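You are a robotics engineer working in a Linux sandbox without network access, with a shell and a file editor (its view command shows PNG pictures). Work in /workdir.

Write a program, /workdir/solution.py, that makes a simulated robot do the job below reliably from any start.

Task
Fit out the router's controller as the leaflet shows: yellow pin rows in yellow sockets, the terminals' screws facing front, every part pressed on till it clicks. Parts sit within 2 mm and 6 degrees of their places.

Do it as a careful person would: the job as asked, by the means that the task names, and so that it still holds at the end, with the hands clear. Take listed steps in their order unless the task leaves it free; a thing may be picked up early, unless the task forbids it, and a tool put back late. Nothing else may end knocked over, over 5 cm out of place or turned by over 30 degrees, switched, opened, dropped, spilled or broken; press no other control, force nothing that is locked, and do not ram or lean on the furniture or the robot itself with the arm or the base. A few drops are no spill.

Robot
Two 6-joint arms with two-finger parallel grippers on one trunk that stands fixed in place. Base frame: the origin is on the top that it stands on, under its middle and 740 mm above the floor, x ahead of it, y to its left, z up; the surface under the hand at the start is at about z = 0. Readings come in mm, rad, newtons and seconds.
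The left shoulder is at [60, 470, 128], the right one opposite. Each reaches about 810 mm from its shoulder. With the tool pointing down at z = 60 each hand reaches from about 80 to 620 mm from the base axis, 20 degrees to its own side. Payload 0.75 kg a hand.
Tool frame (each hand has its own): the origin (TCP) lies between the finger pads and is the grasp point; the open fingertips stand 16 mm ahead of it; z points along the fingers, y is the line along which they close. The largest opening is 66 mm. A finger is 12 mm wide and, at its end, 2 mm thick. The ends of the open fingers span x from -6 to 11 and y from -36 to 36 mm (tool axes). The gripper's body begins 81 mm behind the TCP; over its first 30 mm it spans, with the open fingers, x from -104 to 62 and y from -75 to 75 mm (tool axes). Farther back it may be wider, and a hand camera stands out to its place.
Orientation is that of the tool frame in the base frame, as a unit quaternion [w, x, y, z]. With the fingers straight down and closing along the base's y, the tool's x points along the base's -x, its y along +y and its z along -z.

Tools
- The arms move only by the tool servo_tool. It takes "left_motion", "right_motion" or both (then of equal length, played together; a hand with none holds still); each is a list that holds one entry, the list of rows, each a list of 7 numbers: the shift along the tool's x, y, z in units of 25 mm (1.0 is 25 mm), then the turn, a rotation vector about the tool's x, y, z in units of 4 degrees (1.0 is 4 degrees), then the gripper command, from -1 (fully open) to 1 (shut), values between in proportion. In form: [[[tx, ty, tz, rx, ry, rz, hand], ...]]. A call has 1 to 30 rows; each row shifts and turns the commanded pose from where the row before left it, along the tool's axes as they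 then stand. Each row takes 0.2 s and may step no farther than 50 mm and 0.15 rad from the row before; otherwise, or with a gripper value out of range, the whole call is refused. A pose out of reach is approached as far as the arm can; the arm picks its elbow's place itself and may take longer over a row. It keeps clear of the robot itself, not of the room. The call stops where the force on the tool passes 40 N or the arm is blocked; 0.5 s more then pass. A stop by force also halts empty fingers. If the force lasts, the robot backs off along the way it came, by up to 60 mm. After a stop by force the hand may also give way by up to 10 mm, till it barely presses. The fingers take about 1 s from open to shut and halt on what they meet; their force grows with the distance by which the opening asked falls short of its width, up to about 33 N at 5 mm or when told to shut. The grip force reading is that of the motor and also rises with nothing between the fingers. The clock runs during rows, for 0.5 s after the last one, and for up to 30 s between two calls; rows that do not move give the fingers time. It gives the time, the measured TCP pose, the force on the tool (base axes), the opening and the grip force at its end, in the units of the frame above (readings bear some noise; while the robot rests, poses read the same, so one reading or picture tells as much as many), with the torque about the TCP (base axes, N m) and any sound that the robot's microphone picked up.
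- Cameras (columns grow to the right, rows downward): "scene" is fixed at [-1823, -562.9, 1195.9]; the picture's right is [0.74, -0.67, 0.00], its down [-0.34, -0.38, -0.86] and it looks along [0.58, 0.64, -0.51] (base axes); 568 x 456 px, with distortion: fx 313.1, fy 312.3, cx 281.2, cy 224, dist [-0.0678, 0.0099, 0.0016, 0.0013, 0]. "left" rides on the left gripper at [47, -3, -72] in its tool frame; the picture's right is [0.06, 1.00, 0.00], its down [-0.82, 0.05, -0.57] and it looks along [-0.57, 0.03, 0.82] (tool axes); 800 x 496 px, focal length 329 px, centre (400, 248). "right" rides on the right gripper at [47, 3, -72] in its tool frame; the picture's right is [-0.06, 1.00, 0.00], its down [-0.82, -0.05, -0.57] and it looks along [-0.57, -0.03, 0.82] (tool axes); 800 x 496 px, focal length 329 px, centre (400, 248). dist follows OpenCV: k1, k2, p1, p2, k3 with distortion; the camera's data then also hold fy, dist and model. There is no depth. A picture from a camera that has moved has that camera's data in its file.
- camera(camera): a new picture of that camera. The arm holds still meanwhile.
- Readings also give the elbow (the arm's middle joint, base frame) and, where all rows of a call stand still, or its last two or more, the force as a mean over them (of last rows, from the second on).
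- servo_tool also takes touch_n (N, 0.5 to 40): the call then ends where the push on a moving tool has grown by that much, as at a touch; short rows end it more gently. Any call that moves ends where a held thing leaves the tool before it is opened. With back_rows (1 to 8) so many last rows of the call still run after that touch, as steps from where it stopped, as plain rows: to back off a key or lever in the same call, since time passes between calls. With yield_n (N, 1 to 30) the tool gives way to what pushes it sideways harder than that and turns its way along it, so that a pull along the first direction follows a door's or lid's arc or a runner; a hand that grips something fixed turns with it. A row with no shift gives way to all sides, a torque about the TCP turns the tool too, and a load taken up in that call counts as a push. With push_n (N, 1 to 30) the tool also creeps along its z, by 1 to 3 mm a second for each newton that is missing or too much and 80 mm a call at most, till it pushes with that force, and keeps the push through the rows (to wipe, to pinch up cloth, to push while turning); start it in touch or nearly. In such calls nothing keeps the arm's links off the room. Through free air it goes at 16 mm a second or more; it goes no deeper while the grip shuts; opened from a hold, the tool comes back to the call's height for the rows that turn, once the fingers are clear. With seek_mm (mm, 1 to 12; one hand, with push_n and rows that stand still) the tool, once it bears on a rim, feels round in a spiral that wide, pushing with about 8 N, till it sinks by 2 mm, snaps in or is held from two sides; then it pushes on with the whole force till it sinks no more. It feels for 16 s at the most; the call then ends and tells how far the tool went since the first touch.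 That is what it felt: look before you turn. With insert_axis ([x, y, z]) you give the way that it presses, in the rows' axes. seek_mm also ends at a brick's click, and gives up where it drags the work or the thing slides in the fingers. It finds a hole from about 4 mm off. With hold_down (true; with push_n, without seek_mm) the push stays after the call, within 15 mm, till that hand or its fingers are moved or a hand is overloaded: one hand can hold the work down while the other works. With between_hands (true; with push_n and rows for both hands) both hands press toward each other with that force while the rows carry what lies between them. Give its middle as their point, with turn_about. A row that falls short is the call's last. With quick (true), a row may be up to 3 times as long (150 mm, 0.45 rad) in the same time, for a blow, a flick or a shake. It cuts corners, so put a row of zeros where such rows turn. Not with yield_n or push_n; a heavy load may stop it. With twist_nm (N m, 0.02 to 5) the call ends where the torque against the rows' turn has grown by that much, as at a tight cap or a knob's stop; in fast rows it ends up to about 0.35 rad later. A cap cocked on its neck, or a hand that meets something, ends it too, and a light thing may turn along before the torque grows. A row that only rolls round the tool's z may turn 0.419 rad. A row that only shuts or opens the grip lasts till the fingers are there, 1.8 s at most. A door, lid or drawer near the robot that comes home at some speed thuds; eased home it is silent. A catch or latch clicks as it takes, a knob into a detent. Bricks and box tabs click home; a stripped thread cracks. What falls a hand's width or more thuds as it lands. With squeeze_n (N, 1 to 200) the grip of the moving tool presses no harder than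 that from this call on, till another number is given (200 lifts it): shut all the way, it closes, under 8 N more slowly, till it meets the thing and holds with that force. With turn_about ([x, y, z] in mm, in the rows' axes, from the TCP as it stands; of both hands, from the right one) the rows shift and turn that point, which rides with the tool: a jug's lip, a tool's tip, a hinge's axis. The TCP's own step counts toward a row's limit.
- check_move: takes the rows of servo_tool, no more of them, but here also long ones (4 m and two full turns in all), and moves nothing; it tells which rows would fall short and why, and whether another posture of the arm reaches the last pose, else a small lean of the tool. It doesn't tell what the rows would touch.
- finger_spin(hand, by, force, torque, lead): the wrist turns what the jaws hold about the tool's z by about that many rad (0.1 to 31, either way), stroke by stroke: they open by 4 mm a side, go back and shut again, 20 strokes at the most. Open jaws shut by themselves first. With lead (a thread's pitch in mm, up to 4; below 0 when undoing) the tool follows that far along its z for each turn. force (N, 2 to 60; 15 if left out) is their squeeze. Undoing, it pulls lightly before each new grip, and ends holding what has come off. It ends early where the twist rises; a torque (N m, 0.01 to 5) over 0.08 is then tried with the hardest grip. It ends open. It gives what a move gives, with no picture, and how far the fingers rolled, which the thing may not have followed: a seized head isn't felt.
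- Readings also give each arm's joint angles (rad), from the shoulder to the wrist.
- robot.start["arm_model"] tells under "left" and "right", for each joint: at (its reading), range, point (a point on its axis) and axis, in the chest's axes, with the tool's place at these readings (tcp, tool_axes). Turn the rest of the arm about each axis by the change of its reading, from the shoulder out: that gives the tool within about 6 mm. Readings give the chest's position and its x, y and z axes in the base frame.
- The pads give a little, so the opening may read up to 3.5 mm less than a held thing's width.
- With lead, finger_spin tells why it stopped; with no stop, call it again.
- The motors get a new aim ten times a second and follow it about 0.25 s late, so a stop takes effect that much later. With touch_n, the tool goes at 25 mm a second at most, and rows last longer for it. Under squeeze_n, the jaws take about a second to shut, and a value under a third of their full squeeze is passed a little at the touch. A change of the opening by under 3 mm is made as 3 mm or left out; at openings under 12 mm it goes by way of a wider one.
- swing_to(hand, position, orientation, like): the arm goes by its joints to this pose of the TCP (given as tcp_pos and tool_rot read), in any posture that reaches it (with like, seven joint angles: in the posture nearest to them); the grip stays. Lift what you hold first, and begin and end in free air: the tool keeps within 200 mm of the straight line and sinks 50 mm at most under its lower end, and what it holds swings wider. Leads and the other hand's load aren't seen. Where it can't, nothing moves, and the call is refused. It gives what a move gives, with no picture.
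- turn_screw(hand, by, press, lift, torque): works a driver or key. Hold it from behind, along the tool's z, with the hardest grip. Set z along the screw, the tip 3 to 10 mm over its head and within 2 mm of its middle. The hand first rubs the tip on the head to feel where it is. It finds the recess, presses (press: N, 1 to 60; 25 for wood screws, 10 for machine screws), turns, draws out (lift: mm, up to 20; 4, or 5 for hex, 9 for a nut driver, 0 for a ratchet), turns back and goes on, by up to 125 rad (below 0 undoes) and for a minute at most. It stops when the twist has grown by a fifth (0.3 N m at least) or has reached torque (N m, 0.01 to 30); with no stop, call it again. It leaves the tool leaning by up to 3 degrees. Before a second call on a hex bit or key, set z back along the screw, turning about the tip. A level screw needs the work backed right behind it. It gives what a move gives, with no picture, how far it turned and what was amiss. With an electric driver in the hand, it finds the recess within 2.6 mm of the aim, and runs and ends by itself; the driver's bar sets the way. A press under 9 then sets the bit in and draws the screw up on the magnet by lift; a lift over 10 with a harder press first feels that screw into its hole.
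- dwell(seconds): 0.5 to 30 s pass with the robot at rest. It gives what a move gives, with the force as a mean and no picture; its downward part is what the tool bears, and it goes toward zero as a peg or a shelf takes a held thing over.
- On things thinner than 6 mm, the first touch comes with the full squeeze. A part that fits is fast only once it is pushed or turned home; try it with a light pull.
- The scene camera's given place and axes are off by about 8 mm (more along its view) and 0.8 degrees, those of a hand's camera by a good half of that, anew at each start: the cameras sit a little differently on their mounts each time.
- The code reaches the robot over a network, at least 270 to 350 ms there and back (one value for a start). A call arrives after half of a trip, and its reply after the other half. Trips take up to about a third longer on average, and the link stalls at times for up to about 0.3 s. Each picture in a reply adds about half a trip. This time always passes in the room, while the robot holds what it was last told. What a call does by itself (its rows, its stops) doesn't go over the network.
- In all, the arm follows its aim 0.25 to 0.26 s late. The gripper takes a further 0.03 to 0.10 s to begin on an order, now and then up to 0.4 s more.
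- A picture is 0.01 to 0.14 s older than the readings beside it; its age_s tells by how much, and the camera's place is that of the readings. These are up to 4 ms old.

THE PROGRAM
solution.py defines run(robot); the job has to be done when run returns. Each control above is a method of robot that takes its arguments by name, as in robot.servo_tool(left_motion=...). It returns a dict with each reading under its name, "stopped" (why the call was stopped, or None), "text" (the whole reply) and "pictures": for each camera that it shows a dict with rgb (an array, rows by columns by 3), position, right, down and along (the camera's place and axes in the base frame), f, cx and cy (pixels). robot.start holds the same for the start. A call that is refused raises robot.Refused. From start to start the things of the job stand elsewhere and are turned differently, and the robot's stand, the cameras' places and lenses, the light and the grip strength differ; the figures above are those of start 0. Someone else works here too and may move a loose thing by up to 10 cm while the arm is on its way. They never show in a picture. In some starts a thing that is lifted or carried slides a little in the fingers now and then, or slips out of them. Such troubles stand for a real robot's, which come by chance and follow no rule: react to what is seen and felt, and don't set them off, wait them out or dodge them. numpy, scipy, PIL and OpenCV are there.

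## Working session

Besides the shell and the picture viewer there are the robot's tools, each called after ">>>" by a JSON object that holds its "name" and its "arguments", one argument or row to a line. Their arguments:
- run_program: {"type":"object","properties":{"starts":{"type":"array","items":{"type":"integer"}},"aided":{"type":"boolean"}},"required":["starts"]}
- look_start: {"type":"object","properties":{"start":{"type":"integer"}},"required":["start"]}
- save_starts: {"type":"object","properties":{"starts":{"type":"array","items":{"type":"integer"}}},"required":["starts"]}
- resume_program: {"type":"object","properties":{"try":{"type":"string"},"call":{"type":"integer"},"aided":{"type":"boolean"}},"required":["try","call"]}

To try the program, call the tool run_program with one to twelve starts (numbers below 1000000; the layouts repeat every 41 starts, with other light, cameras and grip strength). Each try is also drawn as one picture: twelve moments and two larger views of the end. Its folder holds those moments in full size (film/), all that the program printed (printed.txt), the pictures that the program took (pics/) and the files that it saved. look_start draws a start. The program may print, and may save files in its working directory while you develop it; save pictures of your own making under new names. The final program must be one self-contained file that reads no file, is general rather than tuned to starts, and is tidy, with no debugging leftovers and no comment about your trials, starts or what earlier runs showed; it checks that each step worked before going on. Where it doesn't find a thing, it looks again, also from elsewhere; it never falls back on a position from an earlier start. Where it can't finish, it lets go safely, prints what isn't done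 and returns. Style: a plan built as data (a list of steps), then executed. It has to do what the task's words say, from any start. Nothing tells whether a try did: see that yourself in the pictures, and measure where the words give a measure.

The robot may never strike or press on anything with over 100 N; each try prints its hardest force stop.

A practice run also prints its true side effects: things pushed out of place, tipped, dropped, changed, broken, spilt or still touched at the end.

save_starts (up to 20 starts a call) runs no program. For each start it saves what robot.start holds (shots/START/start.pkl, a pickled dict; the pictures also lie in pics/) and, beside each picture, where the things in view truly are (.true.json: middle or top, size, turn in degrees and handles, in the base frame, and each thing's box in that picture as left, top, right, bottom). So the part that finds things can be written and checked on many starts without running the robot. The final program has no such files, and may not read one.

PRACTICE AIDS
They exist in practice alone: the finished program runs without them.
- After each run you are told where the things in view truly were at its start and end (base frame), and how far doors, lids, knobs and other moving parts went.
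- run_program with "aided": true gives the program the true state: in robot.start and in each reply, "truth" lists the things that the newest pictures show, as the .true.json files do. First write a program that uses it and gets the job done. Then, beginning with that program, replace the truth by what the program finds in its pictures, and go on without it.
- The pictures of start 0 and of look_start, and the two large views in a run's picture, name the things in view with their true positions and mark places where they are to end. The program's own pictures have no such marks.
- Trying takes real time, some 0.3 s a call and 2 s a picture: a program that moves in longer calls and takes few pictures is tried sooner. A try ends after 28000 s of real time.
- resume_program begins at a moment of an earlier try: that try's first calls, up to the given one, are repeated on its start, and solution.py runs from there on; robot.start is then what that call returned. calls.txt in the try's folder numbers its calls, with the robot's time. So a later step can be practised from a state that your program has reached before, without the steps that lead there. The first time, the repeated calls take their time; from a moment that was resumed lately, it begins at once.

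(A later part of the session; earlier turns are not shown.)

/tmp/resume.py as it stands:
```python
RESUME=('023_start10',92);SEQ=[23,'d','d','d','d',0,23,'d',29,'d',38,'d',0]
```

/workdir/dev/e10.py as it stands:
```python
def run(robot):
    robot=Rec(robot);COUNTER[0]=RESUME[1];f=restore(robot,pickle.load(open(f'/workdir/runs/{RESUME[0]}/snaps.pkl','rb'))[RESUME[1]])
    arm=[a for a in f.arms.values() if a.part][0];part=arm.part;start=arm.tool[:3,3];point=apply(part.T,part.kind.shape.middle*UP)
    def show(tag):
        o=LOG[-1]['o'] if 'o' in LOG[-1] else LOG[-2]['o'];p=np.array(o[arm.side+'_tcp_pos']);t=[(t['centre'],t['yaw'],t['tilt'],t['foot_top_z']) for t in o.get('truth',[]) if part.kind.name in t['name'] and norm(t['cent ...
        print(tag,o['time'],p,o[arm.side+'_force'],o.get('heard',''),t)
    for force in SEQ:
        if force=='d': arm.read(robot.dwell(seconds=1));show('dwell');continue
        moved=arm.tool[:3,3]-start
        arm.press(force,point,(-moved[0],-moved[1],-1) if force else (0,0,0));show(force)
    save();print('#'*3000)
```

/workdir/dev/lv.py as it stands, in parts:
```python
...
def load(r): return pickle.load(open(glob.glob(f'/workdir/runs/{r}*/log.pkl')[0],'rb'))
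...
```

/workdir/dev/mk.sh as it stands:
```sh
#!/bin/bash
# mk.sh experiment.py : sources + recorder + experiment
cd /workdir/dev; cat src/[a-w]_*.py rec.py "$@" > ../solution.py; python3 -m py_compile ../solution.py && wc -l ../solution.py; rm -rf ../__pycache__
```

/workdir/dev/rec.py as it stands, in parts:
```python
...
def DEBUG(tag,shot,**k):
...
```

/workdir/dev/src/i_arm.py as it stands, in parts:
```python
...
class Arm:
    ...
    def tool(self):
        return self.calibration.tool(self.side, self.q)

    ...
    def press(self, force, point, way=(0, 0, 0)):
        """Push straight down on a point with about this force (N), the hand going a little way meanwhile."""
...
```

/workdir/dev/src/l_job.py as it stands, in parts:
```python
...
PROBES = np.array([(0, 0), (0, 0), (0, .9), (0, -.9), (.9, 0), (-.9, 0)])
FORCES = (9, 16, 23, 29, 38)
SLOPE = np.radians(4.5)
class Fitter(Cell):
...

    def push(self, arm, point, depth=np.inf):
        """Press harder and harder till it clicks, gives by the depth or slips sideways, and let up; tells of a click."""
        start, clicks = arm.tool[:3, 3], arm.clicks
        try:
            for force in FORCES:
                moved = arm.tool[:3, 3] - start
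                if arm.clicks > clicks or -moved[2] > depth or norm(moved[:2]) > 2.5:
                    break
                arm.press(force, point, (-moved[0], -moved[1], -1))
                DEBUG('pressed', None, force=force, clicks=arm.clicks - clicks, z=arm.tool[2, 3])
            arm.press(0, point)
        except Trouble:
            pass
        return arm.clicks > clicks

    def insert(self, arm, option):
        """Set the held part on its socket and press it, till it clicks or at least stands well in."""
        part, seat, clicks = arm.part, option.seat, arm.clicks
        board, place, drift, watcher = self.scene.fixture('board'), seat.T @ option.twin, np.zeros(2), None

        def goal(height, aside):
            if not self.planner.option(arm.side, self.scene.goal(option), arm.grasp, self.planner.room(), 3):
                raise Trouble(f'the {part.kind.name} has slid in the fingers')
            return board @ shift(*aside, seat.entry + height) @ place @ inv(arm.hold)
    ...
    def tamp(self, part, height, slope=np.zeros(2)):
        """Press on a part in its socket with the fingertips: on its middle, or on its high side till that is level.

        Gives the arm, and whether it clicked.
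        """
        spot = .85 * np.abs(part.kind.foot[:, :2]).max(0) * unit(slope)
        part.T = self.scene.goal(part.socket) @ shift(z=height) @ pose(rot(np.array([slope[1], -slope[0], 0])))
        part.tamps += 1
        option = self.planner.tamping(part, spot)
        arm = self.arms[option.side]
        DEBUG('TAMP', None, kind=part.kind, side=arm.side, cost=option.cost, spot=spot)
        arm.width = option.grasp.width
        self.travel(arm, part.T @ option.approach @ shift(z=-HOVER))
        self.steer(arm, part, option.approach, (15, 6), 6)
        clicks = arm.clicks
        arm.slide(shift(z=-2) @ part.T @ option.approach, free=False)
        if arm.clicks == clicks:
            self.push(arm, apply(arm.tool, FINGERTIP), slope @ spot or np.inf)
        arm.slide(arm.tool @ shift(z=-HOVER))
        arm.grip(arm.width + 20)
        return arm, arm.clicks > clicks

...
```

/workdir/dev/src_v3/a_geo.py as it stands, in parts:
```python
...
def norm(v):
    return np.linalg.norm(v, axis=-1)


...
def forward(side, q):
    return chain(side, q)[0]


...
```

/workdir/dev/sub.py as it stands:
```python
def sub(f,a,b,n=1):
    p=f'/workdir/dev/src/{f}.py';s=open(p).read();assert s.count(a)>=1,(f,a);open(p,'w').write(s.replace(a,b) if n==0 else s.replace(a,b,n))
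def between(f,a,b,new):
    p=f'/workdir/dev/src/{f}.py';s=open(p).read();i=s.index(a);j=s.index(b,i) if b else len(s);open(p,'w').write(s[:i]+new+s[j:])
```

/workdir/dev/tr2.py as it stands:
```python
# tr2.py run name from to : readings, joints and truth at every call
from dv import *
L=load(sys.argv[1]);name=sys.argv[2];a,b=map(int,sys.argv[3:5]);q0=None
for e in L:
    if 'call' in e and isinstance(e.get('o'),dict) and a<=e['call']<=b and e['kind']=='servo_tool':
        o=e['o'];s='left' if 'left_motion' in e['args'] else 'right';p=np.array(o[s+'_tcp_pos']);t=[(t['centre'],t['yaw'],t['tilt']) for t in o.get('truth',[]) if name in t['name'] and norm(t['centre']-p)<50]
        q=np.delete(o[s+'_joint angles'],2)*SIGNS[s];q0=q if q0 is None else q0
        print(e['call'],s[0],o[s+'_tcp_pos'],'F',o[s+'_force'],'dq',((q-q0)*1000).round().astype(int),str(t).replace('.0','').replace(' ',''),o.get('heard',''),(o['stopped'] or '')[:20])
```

```bash
cd /workdir; ls start0 start0/pics shots | head -40; python3 - <<'E'
import json,glob
f=sorted(glob.glob('/workdir/shots/0/pics/*.true.json'))
for p in f:
    d=json.load(open(p));print(p,type(d))
    it=d if isinstance(d,list) else d.get('things',d)
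    for t in it: print('  ',str(t)[:200])
E
```

```text
shots:
0
1
10
11
12
13
14
15
16
17
18
19
2
3
4
5
6
7
8
9

start0:
pics

start0/pics:
000_left.json
000_left.png
000_right.json
000_right.png
000_scene.json
000_scene.png
/workdir/shots/0/pics/000_left.true.json <class 'dict'>
   {'name': 'stepper driver', 'centre': [301.0, 189.0, 17.0], 'size': [15.0, 20.0, 22.0], 'yaw': 155.0, 'tilt': 100, 'foot_top_z': [8.0, 27.0], 'box': [45, 0, 87, 17]}
   {'name': 'stepper driver', 'centre': [348.0, 289.0, 11.0], 'size': [15.0, 20.0, 22.0], 'yaw': 14.0, 'tilt': 180, 'foot_top_z': [0.0, 22.0], 'box': [184, 60, 220, 83]}
   {'name': 'cover', 'centre': [237.0, -287.0, 8.0], 'size': [196.0, 88.0, 15.0], 'yaw': 105.0, 'tilt': 0, 'foot_top_z': [0.0, 15.0]}
   {'name': 'fan', 'centre': [80.0, -313.0, 14.0], 'size': [40.0, 40.0, 28.0], 'yaw': 92.0, 'tilt': 0, 'foot_top_z': [0.0, 28.0]}
   {'name': 'controller leaflet', 'centre': [488.0, -112.0, 133.0], 'size': [420.0, 193.0, 265.0], 'yaw': -101.0, 'tilt': 0, 'foot_top_z': [0.0, 265.0], 'box': [0, 127, 81, 218]}
/workdir/shots/0/pics/000_right.true.json <class 'dict'>
   {'name': 'stepper driver', 'centre': [301.0, 189.0, 17.0], 'size': [15.0, 20.0, 22.0], 'yaw': 155.0, 'tilt': 100, 'foot_top_z': [8.0, 27.0]}
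   {'name': 'stepper driver', 'centre': [348.0, 289.0, 11.0], 'size': [15.0, 20.0, 22.0], 'yaw': 14.0, 'tilt': 180, 'foot_top_z': [0.0, 22.0]}
   {'name': 'cover', 'centre': [237.0, -287.0, 8.0], 'size': [196.0, 88.0, 15.0], 'yaw': 105.0, 'tilt': 0, 'foot_top_z': [0.0, 15.0]}
   {'name': 'fan', 'centre': [80.0, -313.0, 14.0], 'size': [40.0, 40.0, 28.0], 'yaw': 92.0, 'tilt': 0, 'foot_top_z': [0.0, 28.0]}
   {'name': 'controller leaflet', 'centre': [488.0, -112.0, 133.0], 'size': [420.0, 193.0, 265.0], 'yaw': -101.0, 'tilt': 0, 'foot_top_z': [0.0, 265.0], 'box': [568, 18, 800, 239]}
/workdir/shots/0/pics/000_scene.true.json <class 'dict'>
   {'name': 'stepper driver', 'centre': [301.0, 189.0, 17.0], 'size': [15.0, 20.0, 22.0], 'yaw': 155.0, 'tilt': 100, 'foot_top_z': [8.0, 27.0]}
   {'name': 'stepper driver', 'centre': [348.0, 289.0, 11.0], 'size': [15.0, 20.0, 22.0], 'yaw': 14.0, 'tilt': 180, 'foot_top_z': [0.0, 22.0]}
   {'name': 'cover', 'centre': [237.0, -287.0, 8.0], 'size': [196.0, 88.0, 15.0], 'yaw': 105.0, 'tilt': 0, 'foot_top_z': [0.0, 15.0], 'box': [471, 251, 506, 268]}
   {'name': 'fan', 'centre': [80.0, -313.0, 14.0], 'size': [40.0, 40.0, 28.0], 'yaw': 92.0, 'tilt': 0, 'foot_top_z': [0.0, 28.0], 'box': [480, 266, 490, 275]}
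   {'name': 'controller leaflet', 'centre': [488.0, -112.0, 133.0], 'size': [420.0, 193.0, 265.0], 'yaw': -101.0, 'tilt': 0, 'foot_top_z': [0.0, 265.0], 'box': [441, 190, 522, 253]}
```

View /workdir/runs/023_start10/film.png

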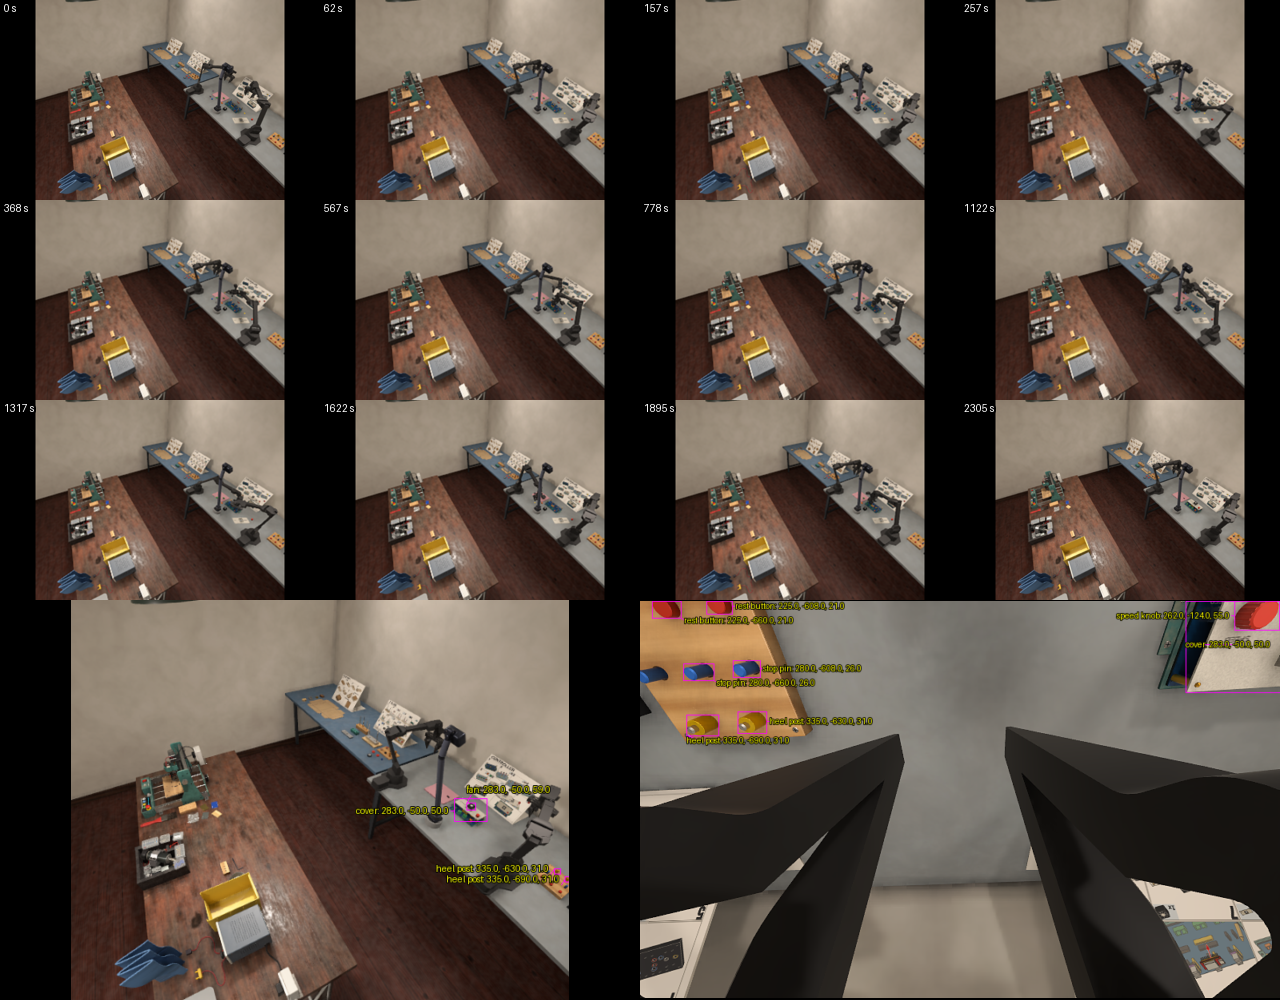

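```bash
cd /workdir/dev; echo "RESUME=('023_start10',92);SEQ=[16,16,16,16,16,16,16,16,0,9,12,16,19,23,'d',0]" > /tmp/resume.py; ./mk.sh /tmp/resume.py e10.py
```

```text
2239 ../solution.py
```

>>> {"name": "resume_program", "arguments": {
  "try": "023_start10",
  "call": 92,
  "aided": true
}}

```text
start 10: the program ran to its end; ended at 328 s after 16 calls; force stops 0; side effects: board driver is still touched; picture: runs/025_start10/film.png
truly, at the start (base frame, mm): stepper driver middle [260.0, 328.0, 11.0], turned 131.0 degrees; stepper driver middle [301.0, -27.0, 17.0], turned -179.0 degrees; processor module middle [402.0, -29.0, 8.0], turned 74.0 degrees; fuse middle [304.0, -205.0, 2.0], turned 69.0 degrees; motor terminal middle [301.0, 240.0, 16.0], turned 47.0 degrees; motor terminal middle [263.0, 126.0, 21.0], turned -114.0 degrees; cover middle [160.0, -260.0, 8.0], turned 153.0 degrees; fan middle [124.0, -28.0, 14.0], turned -85.0 degrees; speed knob middle [296.0, -323.0, 9.0], turned -66.0 degrees; controller leaflet middle [569.0, -65.0, 133.0], turned -93.0 degrees
truly, at the end (base frame, mm): stepper driver middle [301.0, -4.0, 21.0], turned -90.0 degrees; processor module middle [402.0, -29.0, 8.0], turned 74.0 degrees; motor terminal middle [301.0, 240.0, 16.0], turned 47.0 degrees; motor terminal middle [263.0, 126.0, 21.0], turned -114.0 degrees; cover middle [160.0, -260.0, 8.0], turned 153.0 degrees; fan middle [124.0, -28.0, 14.0], turned -85.0 degrees; controller leaflet middle [569.0, -65.0, 133.0], turned -93.0 degrees
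################################################################################################################################################################################################################################################################################################################################################################################################################################################################################################################################################################################################################################################################################################################################################################################################################################################################################################################################################################################################################################################################################################################################################################################################################################################################################################################################################################################################################################################################################################################################################################################################################################################################################################################################################################################################################################################################################################################################################################################################################################################################################################################################################################################################################################################################################################################################################################################################################################################################################################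###################################################################################################
```

```bash
cd /workdir/dev; cut -c1-130 ../runs/025_start10/printed.txt; python3 tr2.py 023_start12 driver 68 78; python3 tr2.py 023_start12 driver 168 176;  python3 tr2.py 023_start13 driver 56 66
```

```text
16 293.5 [303.9  -4.4  41.7] [2.8, 3.6, 20.2] snap [([301.0, -4.0, 23.0], -90.0, 1, [12.0, 34.0])]
16 295.8 [303.9  -4.5  41.6] [-6.9, -12.2, 16.4]  [([301.0, -4.0, 23.0], -90.0, 1, [12.0, 34.0])]
16 298.1 [303.9  -4.5  41.5] [3.5, 7.8, 22.8]  [([301.0, -4.0, 23.0], -90.0, 0, [11.0, 34.0])]
16 300.4 [303.9  -4.5  41.5] [3.6, 6.6, 21.7]  [([301.0, -4.0, 23.0], -90.0, 0, [11.0, 34.0])]
16 302.7 [303.9  -4.5  41.5] [-2.0, -3.2, 18.9]  [([301.0, -4.0, 23.0], -90.0, 0, [11.0, 34.0])]
16 305.0 [303.8  -4.5  41.5] [-0.7, -3.2, 19.1]  [([301.0, -4.0, 23.0], -90.0, 0, [11.0, 34.0])]
16 307.3 [303.8  -4.5  41.5] [-1.6, -2.8, 19.0]  [([301.0, -4.0, 23.0], -90.0, 0, [11.0, 34.0])]
16 309.6 [303.8  -4.5  41.5] [-1.6, -2.9, 18.5]  [([301.0, -4.0, 23.0], -90.0, 0, [11.0, 34.0])]
0 311.9 [303.8  -4.6  41.8] [-0.2, -1.9, -0.7]  [([301.0, -4.0, 23.0], -90.0, 0, [12.0, 34.0])]
9 314.2 [303.8  -4.6  41.7] [3.3, 6.2, 15.1]  [([301.0, -4.0, 23.0], -90.0, 0, [12.0, 34.0])]
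12 316.5 [303.8  -4.6  41.7] [1.3, 3.0, 17.9]  [([301.0, -4.0, 23.0], -90.0, 0, [12.0, 34.0])]
16 318.8 [303.8  -4.6  41.6] [0.7, 1.5, 20.4]  [([301.0, -4.0, 23.0], -90.0, 0, [12.0, 34.0])]
19 321.1 [303.8  -4.6  41.5] [-4.8, -8.4, 18.1]  [([301.0, -4.0, 23.0], -89.0, 0, [12.0, 34.0])]
23 323.4 [303.7  -4.7  40.8] [-5.5, -8.0, 21.1]  [([301.0, -4.0, 22.0], -90.0, 0, [11.0, 33.0])]
dwell 325.2 [303.5  -4.8  39.9] [-5.0, -7.7, 22.5]  [([301.0, -4.0, 21.0], -90.0, 0, [10.0, 32.0])]
0 327.6 [303.5  -4.8  40.3] [0.0, -2.7, -2.7]  [([301.0, -4.0, 21.0], -90.0, 0, [10.0, 32.0])]
##################################################################################################################################
68 l [350.1, -5.3, 51.4] F [-0.5, 2.0, -2.7] dq [0 0 0 0 0 0] [([352,-4,36],-90,1)]  
70 l [349.6, -5.5, 49.5] F [5.8, -9.3, 1.0] dq [ 0 -1  8 -3 -8 -4] [([352,-5,34],-90,1)]  
71 l [349.6, -5.1, 45.9] F [-4.4, 7.5, 1.1] dq [  2  -1  19  -9 -19  -2] [([352,-4,30],-90,1)]  
73 l [349.9, -5.3, 44.2] F [-9.3, 14.8, 6.8] dq [  2   4  17  -7 -19  -5] [([352,-4,28],-90,1)]  
74 l [349.6, -5.2, 41.8] F [-6.0, 9.6, 12.8] dq [  4   7  17 -12 -21  -4] [([351,-4,26],-90,1)]  
75 l [349.0, -5.2, 37.7] F [2.5, -4.0, 20.3] dq [  6  11  24 -17 -28  -2] [([351,-4,22],-90,2)] snap 
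76 l [349.3, -5.0, 37.0] F [-2.1, 3.2, -2.4] dq [  6  13  24 -17 -29   1] [([351,-4,21],-90,2)]  
77 l [349.3, -5.1, 37.2] F [-1.9, 3.2, -2.5] dq [  6  13  24 -17 -29  -4] [([351,-4,21],-90,2)]  
78 l [350.9, -6.3, 76.2] F [3.6, -6.6, 0.0] dq [  7  -7 -72 -17  79  -2] []  
169 r [349.9, -101.1, 46.3] F [6.7, 7.4, -0.3] dq [0 0 0 0 0 0] [([351,-97,31],-90,1)]  
170 r [350.4, -99.9, 44.6] F [-7.7, -8.9, 3.0] dq [ -2   2   2   2 -11   1] [([351,-96,29],-90,1)]  
172 r [350.5, -100.1, 43.1] F [3.5, 5.1, 11.5] dq [ -2   2   7   2 -18   0] [([351,-96,28],-90,1)]  
173 r [350.1, -100.3, 41.5] F [2.0, 2.6, 16.7] dq [ -2   4   9   2 -21   0] [([351,-96,26],-90,1)]  
174 r [349.7, -99.9, 37.8] F [2.1, 4.0, 21.3] dq [ -2  11  13   4 -27  -4] [([351,-96,23],-90,1)] snap 
175 r [349.7, -99.8, 37.4] F [-2.6, -2.2, -1.6] dq [ -2  13  11   6 -28  -7] [([351,-96,22],-90,1)]  
176 r [350.7, -100.5, 37.4] F [4.3, 5.7, 0.5] dq [ -5  13  11   7 -28 -11] [([351,-96,22],-90,1)]  
57 l [305.6, -40.6, 39.3] F [-1.2, 1.9, -0.4] dq [0 0 0 0 0 0] [([300,-52,34],-90,1)]  
59 l [305.5, -41.0, 36.0] F [-1.7, 1.9, -0.8] dq [  0   2   8  -1 -18   4] [([300,-52,30],-90,0)]  
60 l [306.0, -42.4, 34.2] F [2.1, -3.4, 9.1] dq [  0   4  12  -3 -30   4] [([301,-54,29],-90,1)]  
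62 l [306.1, -42.2, 32.9] F [3.0, -5.4, 10.5] dq [  2   4  19  -5 -37   4] [([301,-54,27],-90,1)]  
63 l [305.6, -42.3, 30.7] F [5.7, -11.9, 16.8] dq [  0   4  24  -5 -45   6] [([301,-54,25],-90,2)]  
64 l [305.5, -42.3, 30.5] F [1.2, -4.0, 23.3] dq [  0   4  26  -5 -47   9] [([301,-54,24],-90,2)] snap 
65 l [305.5, -42.7, 29.8] F [0.1, -1.8, -0.3] dq [  0   6  24  -7 -47   9] [([301,-54,24],-90,1)]  
66 l [305.6, -42.7, 30.0] F [0.1, -0.5, -1.4] dq [  0   6  24  -7 -47   9] [([301,-54,24],-90,1)]  
```

```bash
cd /workdir/dev; export OMP_NUM_THREADS=1; sed -i 's/if name in t\[.name.\] and norm/if name.split()[-1] in t["name"] and norm/' t77.py; for k in module relay fuse 'power terminal' cover fan knob; do echo $k; python3 t77.py "$k" 022 023 | sed 's/_*start//; s/ -*[0-9]*N:0.0\// \//' | tr '\n' '|'; echo; done
```

```text
module
1 T 201 10N:4.0/24 16N:3.5/24 19N:-0.3/20 /20|2 T 192 11N:1.7/23 14N:-0.4/21 /21|4 T 263 11N:2.9/23 17N:2.6/23 26N:-1.1/19 /19|6 S 240 12N:4.2/23 15N:2.7/22 27N:0.2/19 /20|7 T 211 10N:4.4/24 17N:3.7/23 20N:0.6/20 /20|8 T 257 10N:3.9/24 15N:1.8/22 31N:-0.3/19 /19|10 T 491 14N:2.2/22 19N:-0.2/20 /20|11 T 197 12N:1.9/22 18N:-0.1/20 /20|12 S 200 10N:5.0/24 16N:3.9/23 20N:0.1/20 /20|13 T 193 14N:2.1/22 17N:0.1/20 /20|14 S 229 12N:2.9/24 15N:1.6/23 32N:-0.4/21 /21|9 T 522 13N:1.7/22 16N:-0.1/20 /20|
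relay
1 S 263 11N:5.3/29 15N:3.4/27 22N:-0.2/24 /24|2 S 272 12N:4.2/28 17N:3.0/27 19N:-0.4/24 /24|4 S 331 10N:4.7/29 15N:3.1/27 24N:-0.3/24 /24|6 S 281 8N:4.7/29 15N:0.5/24 /24|7 S 264 10N:5.2/29 13N:3.4/27 /24 0N:0.0/24|8 S 309 9N:5.4/29 14N:3.9/28 18N:-0.1/24 /24|10 S 538 8N:5.5/29 14N:3.6/27 19N:-0.2/24 /24|11 S 255 12N:5.2/29 18N:3.5/27 25N:-0.1/24 /24|12 S 250 10N:5.3/29 12N:3.1/27 20N:0.1/24 /24|13 S 273 12N:5.2/29 17N:3.7/27 22N:0.1/24 /24|14 S 292 13N:4.9/29 16N:-0.1/24 /24|9 S 568 10N:5.0/29 15N:3.5/27 27N:-0.3/24 /24|
fuse
1 S 407 11N:5.9/26 14N:3.4/24 /21 2N:0.0/21|2 S 416 11N:5.5/27 15N:3.7/25 21N:-0.4/21 /21|4 S 386 15N:2.8/25 18N:-0.7/21 /22|6 S 398 10N:5.4/26 17N:3.9/25 24N:0.2/21 /21|7 S 311 8N:4.7/26 13N:0.1/21 /21|8 S 360 11N:5.5/26 16N:3.7/25 25N:-0.2/21 /21|10 S 823 10N:5.3/26 16N:3.2/24 21N:-0.3/21 /21|11 S 309 9N:5.5/27 14N:3.7/25 19N:-0.2/21 /21|12 S 324 10N:5.5/27 19N:4.7/26 /21 0N:0.0/21|13 S 318 15N:7.1/27 19N:6.9/27 14N:0.2/21 /21|14 S 627 7N:6.1/26 15N:3.9/24 29N:-0.5/21 /21|9 S 617 9N:5.7/27 15N:4.1/25 17N:-0.1/21 /21|
power terminal
1 S 560 6N:1.5/23 /22 -4N:0.0/22|2 S 539 3N:2.6/25 14N:0.9/23 26N:-0.2/22 /22|4 S 504 4N:2.7/25 19N:-0.1/22 /22|6 S 518 10N:1.2/23 18N:0.3/22 /22|7 S 477 /22 0N:0.0/22|8 S 523 14N:0.9/23 21N:0.1/22 /22|10 S 980 5N:1.1/23 14N:-0.1/22 /22|11 S 464 4N:2.9/25 17N:0.9/23 27N:-0.1/22 /22|12 S 431 14N:1.1/23 19N:0.1/22 /22|13 S 472 5N:1.3/23 17N:0.1/22 /22|14 S 764 6N:2.6/25 18N:-0.2/22 /22|9 S 767 6N:3.7/26 16N:1.1/23 24N:-0.1/22 /22|
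cover
1 S 618 7N:1.4/51 18N:0.9/51 26N:-0.1/50 /50|2 S 592 4N:1.1/51 20N:0.7/51 26N:-0.4/50 /50|4 S 556 8N:1.3/51 17N:1.0/51 24N:-0.2/50 /50|6 S 574 5N:1.2/51 13N:1.2/51 22N:0.4/50 /50|7 S 531 12N:5.0/51 12N:4.9/51 24N:4.6/50 /50 -2N:0.0/50|8 S 571 7N:1.2/51 18N:1.0/51 /50 0N:0.0/50|10 S 1031 10N:1.9/51 21N:1.6/50 30N:-0.2/50 /50|11 S 514 16N:1.1/51 20N:0.9/50 31N:-0.2/50 /50|12 S 488 9N:5.6/51 19N:5.5/51 22N:4.3/51 30N:0.3/50 /50|13 S 523 9N:0.9/51 21N:0.7/50 27N:0.1/50 /50|14 S 832 10N:5.8/51 17N:5.4/51 19N:3.5/51 28N:-0.2/50 /50|9 S 825 12N:1.1/51 22N:0.9/50 24N:-0.2/50 /50|
fan
1 S 645 5N:8.9/68 11N:4.9/64 24N:-0.1/59 /59|2 S 620 8N:9.2/68 11N:4.7/64 24N:-0.4/59 /59|4 S 586 8N:8.7/68 13N:4.5/64 26N:-0.2/59 /59|6 S 602 3N:8.1/67 14N:4.5/64 20N:0.2/59 /59|7 S 560 10N:9.0/68 13N:5.9/64 /59 -3N:0.0/59|8 S 601 8N:9.1/68 12N:4.9/64 20N:-0.1/59 /59|10 S 1060 9N:9.8/69 13N:6.5/65 19N:3.8/63 32N:-0.3/59 /59|11 S 548 5N:9.7/69 10N:5.1/65 19N:-0.2/59 /59|12 S 516 3N:5.8/65 14N:3.9/63 20N:0.1/59 /59|13 S 553 8N:8.7/67 11N:4.9/63 25N:0.1/59 /59|14 S 858 7N:6.4/66 11N:-0.1/59 /59|9 S 855 6N:8.0/67 13N:4.7/64 22N:-0.1/59 /59|
knob
1 S 677 5N:6.1/61 5N:1.1/56 /55 -0N:0.0/55|2 S 648 5N:5.1/60 17N:1.0/56 23N:-0.4/55 /55|4 S 612 5N:4.1/59 16N:0.9/56 26N:-0.2/55 /55|6 S 629 14N:11.5/66 10N:1.5/56 26N:0.4/55 /55|7 S 585 4N:6.0/59 16N:2.6/56 25N:0.1/55 /55|8 S 628 4N:8.2/63 6N:1.5/56 /55 -4N:0.0/55|10 S 1085 6N:5.1/59 15N:1.2/56 /55 -2N:0.0/55|11 S 574 4N:7.1/62 7N:1.6/56 26N:-0.1/55 /55|12 S 547 4N:2.4/57 20N:0.1/55 /55|13 S 578 4N:7.3/62 9N:1.4/56 23N:0.1/55 /55|14 S 884 5N:6.7/61 9N:1.0/56 26N:-0.2/55 /55|9 S 881 10N:11.2/66 6N:4.1/59 18N:-0.1/55 /55|
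```

```bash
cd /workdir/dev; export OMP_NUM_THREADS=1; cat > ed_tmp.py <<'E'
from sub import *
sub('l_job',"FORCES = (9, 16, 23, 29, 38)","FORCES = (9, 13, 16, 19, 23, 28, 33, 38)")
between('l_job',"    def push(self","    def insert(self",'''    def push(self, arm, point, depth=18.):
        """Press till it clicks, gives by the depth or slips sideways, harder only if it stays put; tells of a click."""
        start, clicks, forces, moved = arm.tool[:3, 3], arm.clicks, list(FORCES), np.zeros(3)
        try:
            while forces and arm.clicks == clicks and -moved[2] < depth and norm(moved[:2]) < 2.5:
                force, height = forces[0], moved[2]
                arm.press(force, point, (-moved[0], -moved[1], -1))
                DEBUG('pressed', None, force=force, clicks=arm.clicks - clicks, z=arm.tool[2, 3])
                moved = arm.tool[:3, 3] - start
                if moved[2] > height - .8:
                    forces.pop(0)
            if arm.clicks > clicks:
                arm.press(min(force, 16), point)
            arm.press(0, point)
        except Trouble:
            pass
        return arm.clicks > clicks

''')
sub('l_job',"slope @ spot or np.inf","slope @ spot or 8")
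E
python3 ed_tmp.py; awk '$1>=545 && $1<=700' ../runs/023_start10/printed.txt | cut -c1-150 | grep -v " board " | head -90
```

```text
545 examine fuse trust 0.94 share 1.00 moved [0.1, 0.2, 0.0, 2.7, 6.6, -0.8]
545 PICK fuse side right cost 1.57 at [304.0, -207.0, 2.0] tilt 87.18 width 19.1 opening 33.1 lean 2.9
547 close_in fuse trust 0.94 share 1.00 moved [-0.4, -0.2, 0.4, -0.9, -0.6, -0.6]
549 close_in fuse trust 0.91 share 1.00 moved [-0.2, 0.1, 0.3, 0.2, -0.2, -0.1]
551 gripped opening 18.2 width 19.1 miss [-0.84, -0.9, -0.54]
553 inspect fuse trust 0.70 share 0.93 px 0.28 gain 1.0099999904632568 moved [0.0, -0.1, 0.2, 0.2, -0.5, -0.6]
553 PASS fuse side left cost 1.7 width 5.1 opening 19.1
556 inspect fuse trust 0.60 share 0.93 px 0.16 gain 0.9900000095367432 moved [0.0, 0.0, 0.0, -0.0, -0.0, 0.0]
558 close_in fuse trust 0.80 share 1.00 moved [0.6, 0.5, -3.9, -2.1, 0.2, 1.2]
560 close_in fuse trust 0.79 share 1.00 moved [-0.4, -0.5, -0.4, 1.5, 0.2, 0.3]
562 close_in fuse trust 0.80 share 1.00 moved [-0.2, -0.1, -0.4, 1.0, 0.2, 0.0]
564 gripped opening 4.2 width 5.1 miss [0.63, 1.12, 0.83]
568 inspect fuse trust 0.77 share 0.74 px 3.42 gain 1.0199999809265137 moved [0.0, -0.3, 0.3, -0.4, -0.0, 0.1]
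568 SEAT fuse side left cost 1.07 y -41.0 opening 19.2 tool [0.5, -1.5, 28.6, 119.5, 119.7, -16.0]
574 witness fuse trust 0.67 share 0.53 moved [-0.0, -1.7, -1.4, -0.3, 0.2, 0.1]
574 gauge miss [-5.79, -3.75, 27.27] worst 6.9 tilt 0.35
577 witness fuse trust 0.70 share 0.51 moved [-0.0, -0.0, 0.2, -0.9, 0.2, 0.1]
577 gauge miss [-3.71, 1.04, 9.35] worst 3.86 tilt 0.24
581 witness fuse trust 0.66 share 0.50 moved [0.0, -0.6, 0.1, -0.3, 0.3, 0.0]
581 gauge miss [-2.58, -0.57, 2.85] worst 2.65 tilt 0.16
582 pressed force 9 clicks 0 z 43.36
583 pressed force 16 clicks 0 z 43.33
584 pressed force 23 clicks 0 z 43.04
587 witness fuse trust 0.63 share 0.43 moved [0.0, -0.7, 1.0, -0.8, -0.4, -0.0]
587 gauge miss [-3.69, 0.89, -0.56] worst 3.89 tilt 0.35
590 witness fuse trust 0.60 share 0.44 moved [0.0, -0.1, 0.2, -0.1, -0.3, -0.1]
590 gauge miss [-1.61, 0.91, 12.78] worst 1.85 tilt 0.06
594 witness fuse trust 0.57 share 0.43 moved [0.0, -0.4, -0.2, 0.2, -0.1, -0.0]
594 gauge miss [-0.24, -1.6, 5.36] worst 1.63 tilt 0.04
598 witness fuse trust 0.59 share 0.43 moved [0.0, -0.6, 0.4, 0.2, -0.1, 0.0]
598 gauge miss [1.25, -0.09, 5.14] worst 1.25 tilt 0.01
602 witness fuse trust 0.64 share 0.45 moved [-0.0, -0.5, 0.1, 0.5, -0.1, 0.1]
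602 gauge miss [-2.41, 2.51, -0.98] worst 3.49 tilt 0.27
603 pressed force 9 clicks 0 z 43.27
604 pressed force 16 clicks 0 z 42.89
605 pressed force 23 clicks 0 z 41.97
606 pressed force 29 clicks 0 z 40.27
609 witness fuse trust 0.42 share 0.19 moved [0.2, -1.3, 5.6, -0.5, 0.1, 0.2]
609 gauge miss [-2.95, 3.78, -1.81] worst 4.82 tilt 0.33
612 witness fuse trust 0.32 share 0.19 moved [0.0, 0.0, 0.4, -0.9, 0.1, 0.1]
612 gauge miss [0.14, 1.32, 13.15] worst 1.33 tilt 0.27
616 witness fuse trust 0.35 share 0.15 moved [0.0, -0.4, 0.5, -0.4, 0.1, 0.2]
616 gauge miss [-1.04, 3.56, 4.41] worst 3.73 tilt 0.08
617 pressed force 9 clicks 0 z 37.15
618 pressed force 16 clicks 0 z 37.05
619 pressed force 23 clicks 0 z 37.04
620 pressed force 29 clicks 0 z 36.95
623 witness fuse trust 0.37 share 0.17 moved [-0.0, -0.4, -0.1, 1.2, 0.2, 0.2]
623 gauge miss [-1.65, 5.27, -2.08] worst 5.55 tilt 0.4
626 witness fuse trust 0.15 share 0.18 moved [-0.0, 0.2, 0.3, -0.8, 0.1, 0.1]
626 gauge miss [-0.28, -0.81, 14.44] worst 0.87 tilt 0.01
630 witness fuse trust 0.32 share 0.18 moved [-0.0, -0.2, -0.5, -0.5, -0.0, 0.1]
630 gauge miss [-0.06, -1.24, 0.27] worst 1.24 tilt 0.14
631 pressed force 9 clicks 0 z 37.14
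632 pressed force 16 clicks 0 z 37.14
633 pressed force 23 clicks 0 z 37.06
634 pressed force 29 clicks 0 z 37.06
637 witness fuse trust 0.26 share 0.13 moved [0.0, 0.1, 0.5, -0.4, -0.1, 0.0]
637 gauge miss [-0.47, 1.6, -2.4] worst 1.68 tilt 0.1
640 witness fuse trust 0.23 share 0.18 moved [-0.0, -0.2, -0.4, -0.1, 0.0, 0.1]
640 gauge miss [1.26, -0.31, 13.34] worst 1.32 tilt 0.05
644 witness fuse trust 0.31 share 0.16 moved [0.0, -0.3, 0.0, -0.2, 0.0, -0.0]
644 gauge miss [0.51, 2.27, 1.56] worst 2.33 tilt 0.05
645 pressed force 9 clicks 0 z 36.97
646 pressed force 16 clicks 0 z 36.99
647 pressed force 23 clicks 0 z 36.89
648 pressed force 29 clicks 0 z 36.88
651 witness fuse trust 0.32 share 0.17 moved [0.0, -1.1, 0.7, 0.5, 0.0, 0.1]
651 gauge miss [-0.45, 3.82, -3.07] worst 3.85 tilt 0.37
654 witness fuse trust 0.27 share 0.18 moved [-0.0, 0.0, 0.2, -0.1, -0.0, 0.1]
654 gauge miss [-0.55, 1.15, 12.77] worst 1.27 tilt 0.07
658 witness fuse trust 0.39 share 0.16 moved [-0.0, -0.2, -0.3, -0.4, 0.1, 0.1]
658 gauge miss [-1.85, 0.57, 3.47] worst 1.97 tilt 0.13
659 pressed force 9 clicks 0 z 34.73
662 witness fuse trust 0.30 share 0.18 moved [-0.0, -0.4, -0.5, 0.8, -0.1, -0.0]
662 gauge miss [-2.51, 3.76, -6.48] worst 4.54 tilt 0.3
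665 inspect fuse trust 0.08 share 0.48 px 26.22 gain 518.0399780273438 moved [-4.8, -3.8, -0.2, -1.2, 2.3, -2.9]
665 SEAT fuse side left cost 1.06 y -41.0 opening 19.1 tool [-1.9, 3.7, 27.5, 123.4, 114.9, -17.0]
675 witness fuse trust 0.14 share 0.24 moved [0.3, 3.9, 4.1, -4.8, 0.4, -0.0]
675 gauge miss [-2.21, -0.14, 24.78] worst 2.24 tilt 0.07
678 witness fuse trust 0.33 share 0.21 moved [0.2, 3.3, 4.5, -4.9, 0.2, -0.0]
678 gauge miss [1.4, 3.66, 17.44] worst 3.92 tilt 1.13
682 witness fuse trust 0.29 share 0.19 moved [0.0, 0.1, 0.3, 0.2, 0.0, -0.1]
682 gauge miss [-0.99, -0.01, 6.29] worst 1.01 tilt 0.01
686 witness fuse trust 0.26 share 0.20 moved [-0.0, -0.4, -0.3, 0.5, -0.1, -0.0]
686 gauge miss [0.26, -1.44, 4.84] worst 1.47 tilt 0.06
690 witness fuse trust 0.22 share 0.16 moved [0.0, -0.2, 0.8, -0.0, -0.0, -0.2]
690 gauge miss [-0.22, 1.31, 4.26] worst 1.33 tilt 0.02
691 pressed force 9 clicks 0 z 37.01
694 witness fuse trust 0.40 share 0.23 moved [-0.0, -0.8, 0.1, 1.5, -0.1, -0.1]
```

```bash
cd /workdir/dev; export OMP_NUM_THREADS=1; python3 tr2.py 023_start10 fuse 569 604 | cut -c1-150; python3 tr2.py 023_start10 fuse 822 824 | cut -c1-150;  awk '$1>=569 && $1<=590' ../runs/023_start10/printed.txt | cut -c1-150 | grep " board "; python3 ov.py 023_start10 c260 576 577 580 581 586 587
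```

```text
569 l [258.2, -93.9, 65.5] F [0.7, -1.5, 0.7] dq [0 0 0 0 0 0] [([256,-94,48],90,2)]  
570 r [280.5, -389.7, 268.6] F [0.9, 0.4, -0.7] dq [ 1544 -1177   900   118   518   -79] []  
571 r [165.6, -197.3, 204.9] F [0.9, 1.4, -2.5] dq [ 2696 -1163  1183  -360    28   864] []  
572 r [134.8, -143.3, 127.5] F [-0.7, 3.3, 0.4] dq [2817 -901 1209 -445 -164 1138] []  
575 l [259.0, -90.1, 48.7] F [5.0, -11.2, 0.0] dq [ -2   7  40  17 -37   0] [([257,-90,31],90,1)]  
578 l [258.8, -91.7, 48.0] F [3.6, -11.4, 1.2] dq [ -7  19  19  31 -23  -6] [([258,-92,31],90,0)]  
579 l [259.9, -91.8, 42.3] F [-6.8, 16.3, -0.5] dq [ -7  28  21  33 -31  -6] [([258,-92,25],90,0)]  
582 l [259.4, -89.9, 38.6] F [4.8, -10.2, 15.4] dq [ -7  22  43  33 -47 -13] [([258,-90,22],90,1)]  
583 l [259.4, -89.8, 38.6] F [2.5, -3.5, 21.5] dq [ -7  22  45  33 -49 -14] [([258,-90,21],91,1)]  
584 l [259.1, -89.7, 38.3] F [0.4, 0.0, 27.9] dq [ -6  22  45  31 -49 -14] [([257,-90,21],91,4)]  
585 l [258.5, -90.1, 38.2] F [3.4, -8.3, 0.8] dq [ -7  22  47  29 -51 -20] [([257,-90,21],91,4)]  
588 l [259.8, -91.2, 51.8] F [3.2, -6.0, 1.2] dq [-11  31 -19  47  21 -21] [([259,-91,35],90,4)]  
591 l [259.5, -90.7, 46.0] F [1.0, -2.2, 1.0] dq [ -9  42 -19  42  19 -27] [([258,-90,29],91,4)]  
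592 l [261.2, -93.6, 44.9] F [-5.1, 13.7, 4.1] dq [ -9  47 -26  43   9 -18] [([260,-93,28],90,3)]  
595 l [261.6, -89.6, 47.3] F [-2.4, 9.4, 0.2] dq [ -4  33  -9  40  12 -20] [([261,-89,31],91,4)]  
596 l [262.3, -91.9, 44.5] F [-3.7, 13.6, 1.1] dq [ -6  40  -9  43  -2 -20] [([261,-92,28],91,4)]  
599 l [260.3, -90.7, 50.2] F [0.0, -0.2, -0.4] dq [ -6  28  -7  36   9 -20] [([259,-91,34],91,3)]  
600 l [259.0, -89.8, 38.5] F [-7.4, 17.7, 1.1] dq [ -9  43   0  38   0 -18] [([258,-89,22],90,3)]  
603 l [259.2, -90.1, 38.5] F [-2.7, 9.5, 12.0] dq [ -7  47  -4  40   2 -20] [([258,-90,22],90,3)]  
604 l [259.4, -89.8, 38.1] F [3.7, -6.5, 23.5] dq [ -7  45   0  40   0 -20] [([258,-90,21],90,2)]  
822 r [259.0, -88.8, 45.9] F [-0.6, -2.2, 16.4] dq [0 0 0 0 0 0] [([261,-92,24],-88,4)]  
823 r [259.4, -88.9, 42.4] F [-0.3, -1.9, 21.1] dq [ 2  7  2 -3 -5  0] [([262,-92,21],-88,3)] snap 
824 r [259.5, -88.9, 42.7] F [-3.3, -4.4, 0.0] dq [ 2  7  0 -3 -3 -3] [([262,-92,21],-88,3)]  
573 board edges 0.81 covered False moved [1.6, 1.6, 1.8, 0.3, -0.6, 0.1]
574 board edges 0.79 covered False moved [-1.1, -1.2, -1.2, -0.2, 0.4, -0.3]
576 board edges 0.79 covered False moved [0.0, -0.2, 0.1, -0.2, -0.1, 0.1]
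577 board edges 0.77 covered False moved [-1.2, -1.2, -1.2, -0.2, 0.5, -0.3]
580 board edges 0.79 covered False moved [0.0, -0.0, 0.1, 0.2, 0.1, -0.0]
581 board edges 0.76 covered False moved [-1.1, -1.2, -1.3, -0.2, 0.5, -0.3]
586 board edges 0.79 covered False moved [-0.2, -0.3, -0.0, 0.1, 0.1, -0.0]
587 board edges 0.77 covered False moved [-1.0, -1.3, -1.3, -0.2, 0.4, -0.3]
589 board edges 0.79 covered False moved [-0.2, -0.1, 0.0, -0.1, -0.0, 0.0]
590 board edges 0.76 covered False moved [-1.2, -1.2, -1.3, -0.2, 0.5, -0.3]
```

View /tmp/v/o.png

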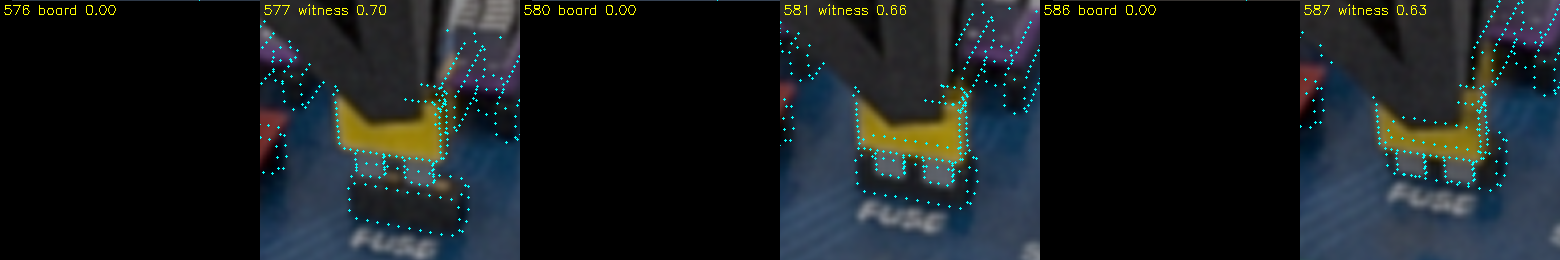

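```bash
cd /workdir/dev; export OMP_NUM_THREADS=1; cat > t78.py <<'E'
from dv import *
L=load(sys.argv[1]);a,b=map(int,sys.argv[2:4]);prev={}
for e in L:
    if e['kind']=='debug' and e['tag']=='follow':
        s=e['arm']
        if a<=e['call']<=b:
            T=forward(s,e['q']);G=forward(s,e['q']+e['miss'])
            print(e['call'],s[0],'free' if e['free'] else 'touch','want',((e['q']+e['miss']-prev[s])*1e3).round().astype(int),'miss',(e['miss']*1e3).round(1),'mm',(G[:3,3]-T[:3,3]).round(1),'bias',(e['bias']*1e3).round(1)[:5],'band',(e['band']*1e3).round(1)[1:3])
        prev[s]=e['q']
print(e.get('q'))
E
python3 t78.py 023_start10 569 650 | sed 's/  */ /g' | head -40
```

```text
569 l free want [ -378 845 -1104 706 469 707] miss [ 4.1 16.3 -28.3 9.6 21.8 1.8] mm [ 4.3 0.2 -1.2] bias [ 0. -9.1 -15.6 -1.3 -2.8] band [7.3 6.5]
570 r free want [ 9 4 0 -40 7 0] miss [ 1.9 -3.9 -1.6 -2.9 1.6 0. ] mm [-0.5 -0.3 1.4] bias [ 0.8 -0.7 1.9 0.3 -3.7] band [9.9 6.8]
571 r free want [1153 11 279 -480 -484 941] miss [ 1.1 -2.7 -4. -2.9 6.1 -1.7] mm [ 0.3 -0.4 2.2] bias [ 1.5 -2.1 1.4 -0.7 -3.1] band [9.3 6.8]
572 r free want [ 120 264 30 -86 -190 278] miss [-1.3 1.3 4.1 -0.7 1.8 3.7] mm [ 0.7 -1.7 -1.6] bias [ 1.8 -3. 0. -1.7 -1. ] band [8.9 6.2]
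575 l free want [ 0 15 9 26 -13 -1] miss [ 2.1 8.1 -31.5 8.9 24. -1.1] mm [ 3.4 -1.3 4.7] bias [ 1.5 -7. -17.7 0.8 -0.7] band [8.2 7.4]
578 l free want [ -2 21 -43 21 30 -9] miss [ 3.1 9.4 -22. 7.2 16.3 -2.7] mm [ 3.4 -0.3 1. ] bias [ 2.2 -4.9 -19.8 2.9 1.4] band [9.1 6.5]
579 l touch want [ 3 13 -12 7 3 -1] miss [ 2.4 4.2 -14.1 4.5 11.3 -1.5] mm [ 2.4 -0.1 1.7] bias [ 3.3 -2.8 -21.9 5. 3.5] band [10. 7.4]
588 l free want [ -2 12 -62 15 67 -12] miss [ 2. 9.3 -22.2 1.1 15.4 3.4] mm [ 1.8 -1. 1.3] bias [ 3.3 -2.8 -21.9 5. 3.5] band [10. 7.4]
591 l free want [ 2 16 -20 -2 9 -2] miss [ 0.8 5.9 -19.9 3.2 9.8 4.3] mm [ 1.8 -1.9 2.7] bias [ 4. -0.7 -24. 5.4 5.6] band [10.9 8.3]
592 l touch want [ 1 10 -10 3 -4 5] miss [ 0.4 3.1 -2.9 1.7 6.9 -3.6] mm [ 0.2 1. -1.2] bias [ 4.3 1.3 -26.1 6.5 7.7] band [11.8 9. ]
595 l free want [ 1 -9 1 -2 10 -4] miss [ -2.6 5.3 -15.8 1.7 7. -1.6] mm [-0.5 -2.3 1.9] bias [ 4.3 1.3 -26.1 6.5 7.7] band [11.8 9. ]
596 l touch want [-3 9 -6 1 -7 0] miss [-1.1 3.1 -5.4 -1.9 7.6 -0.5] mm [-1.1 0. -0.3] bias [ 3.3 3.2 -28.2 7.1 9.8] band [11. 8.1]
599 l free want [-2 -6 -4 -4 12 0] miss [-1.4 5.3 -6.6 2.9 1.1 0.1] mm [ 0. -1. -1.] bias [ 3.3 3.2 -28.2 7.1 9.8] band [11. 8.1]
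600 l touch want [ -1 9 3 2 -12 1] miss [ 1. -7. -4.1 0.2 -3. -0.7] mm [ 1.4 -1.9 5.7] bias [ 2.8 5. -30.3 8.1 10.2] band [10.2 9. ]
610 l free want [ 2 -21 6 -1 0 5] miss [-1.7 -1.2 -3. 2.3 5.8 -6.8] mm [-0.7 0.1 1.4] bias [ 2.8 5. -30.3 8.1 10.2] band [10.2 9. ]
613 l free want [ -5 18 -25 11 22 -10] miss [-1.8 -6.5 0.3 -0.6 8.3 -5.4] mm [-1.6 0.7 3.5] bias [ 2.2 4.6 -31.3 8.9 12.3] band [10.4 9. ]
614 l touch want [-2 -2 10 -1 -5 -4] miss [ -0.6 6.6 -13.1 0.7 2.2 2.7] mm [ 0.6 -2.2 0.4] bias [ 1.6 2.5 -31.2 8.7 14.4] band [9.5 8.9]
624 l free want [ -2 -10 -13 0 4 9] miss [ 0.3 -2.6 6.6 -1.8 -3.4 -3.5] mm [-0.4 0.6 -0.5] bias [ 1.6 2.5 -31.2 8.7 14.4] band [9.5 8.9]
627 l free want [ 1 2 13 -2 -15 -4] miss [ -1.8 -0.4 -19.4 1.8 9.2 -3.6] mm [ 0.4 -3.1 6.4] bias [ 1.7 1.6 -29.1 8.1 13.2] band [9.9 8. ]
628 l touch want [ -2 4 -10 1 -4 -2] miss [-0. -6.9 0.1 1.3 6.7 -1.5] mm [-0.1 0.7 3.8] bias [ 1.1 1.5 -31.2 8.7 15.3] band [9.8 7.1]
638 l free want [ -2 -2 -44 8 60 -4] miss [ 0.3 -0.1 -2.3 -1.3 7.8 -2.4] mm [-0.5 0.9 0.5] bias [ 1.1 1.5 -31.2 8.7 15.3] band [9.8 7.1]
641 l free want [-1 0 12 -1 -9 -2] miss [-1.3 -8.1 -7.5 1.5 8.5 -2.5] mm [-0.2 -1. 7. ] bias [ 1.2 1.4 -32. 8.3 17.4] band [9.8 7.5]
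642 l touch want [-1 -4 2 1 -5 -1] miss [ -0.6 0.9 -11.3 -1.6 7. -1.4] mm [-0.1 -1.5 3. ] bias [ 0.7 -0.7 -34.1 8.8 19.5] band [8.9 6.6]
[ 0.35 -0.4 1.83 0.03 1.7 0.34]
```

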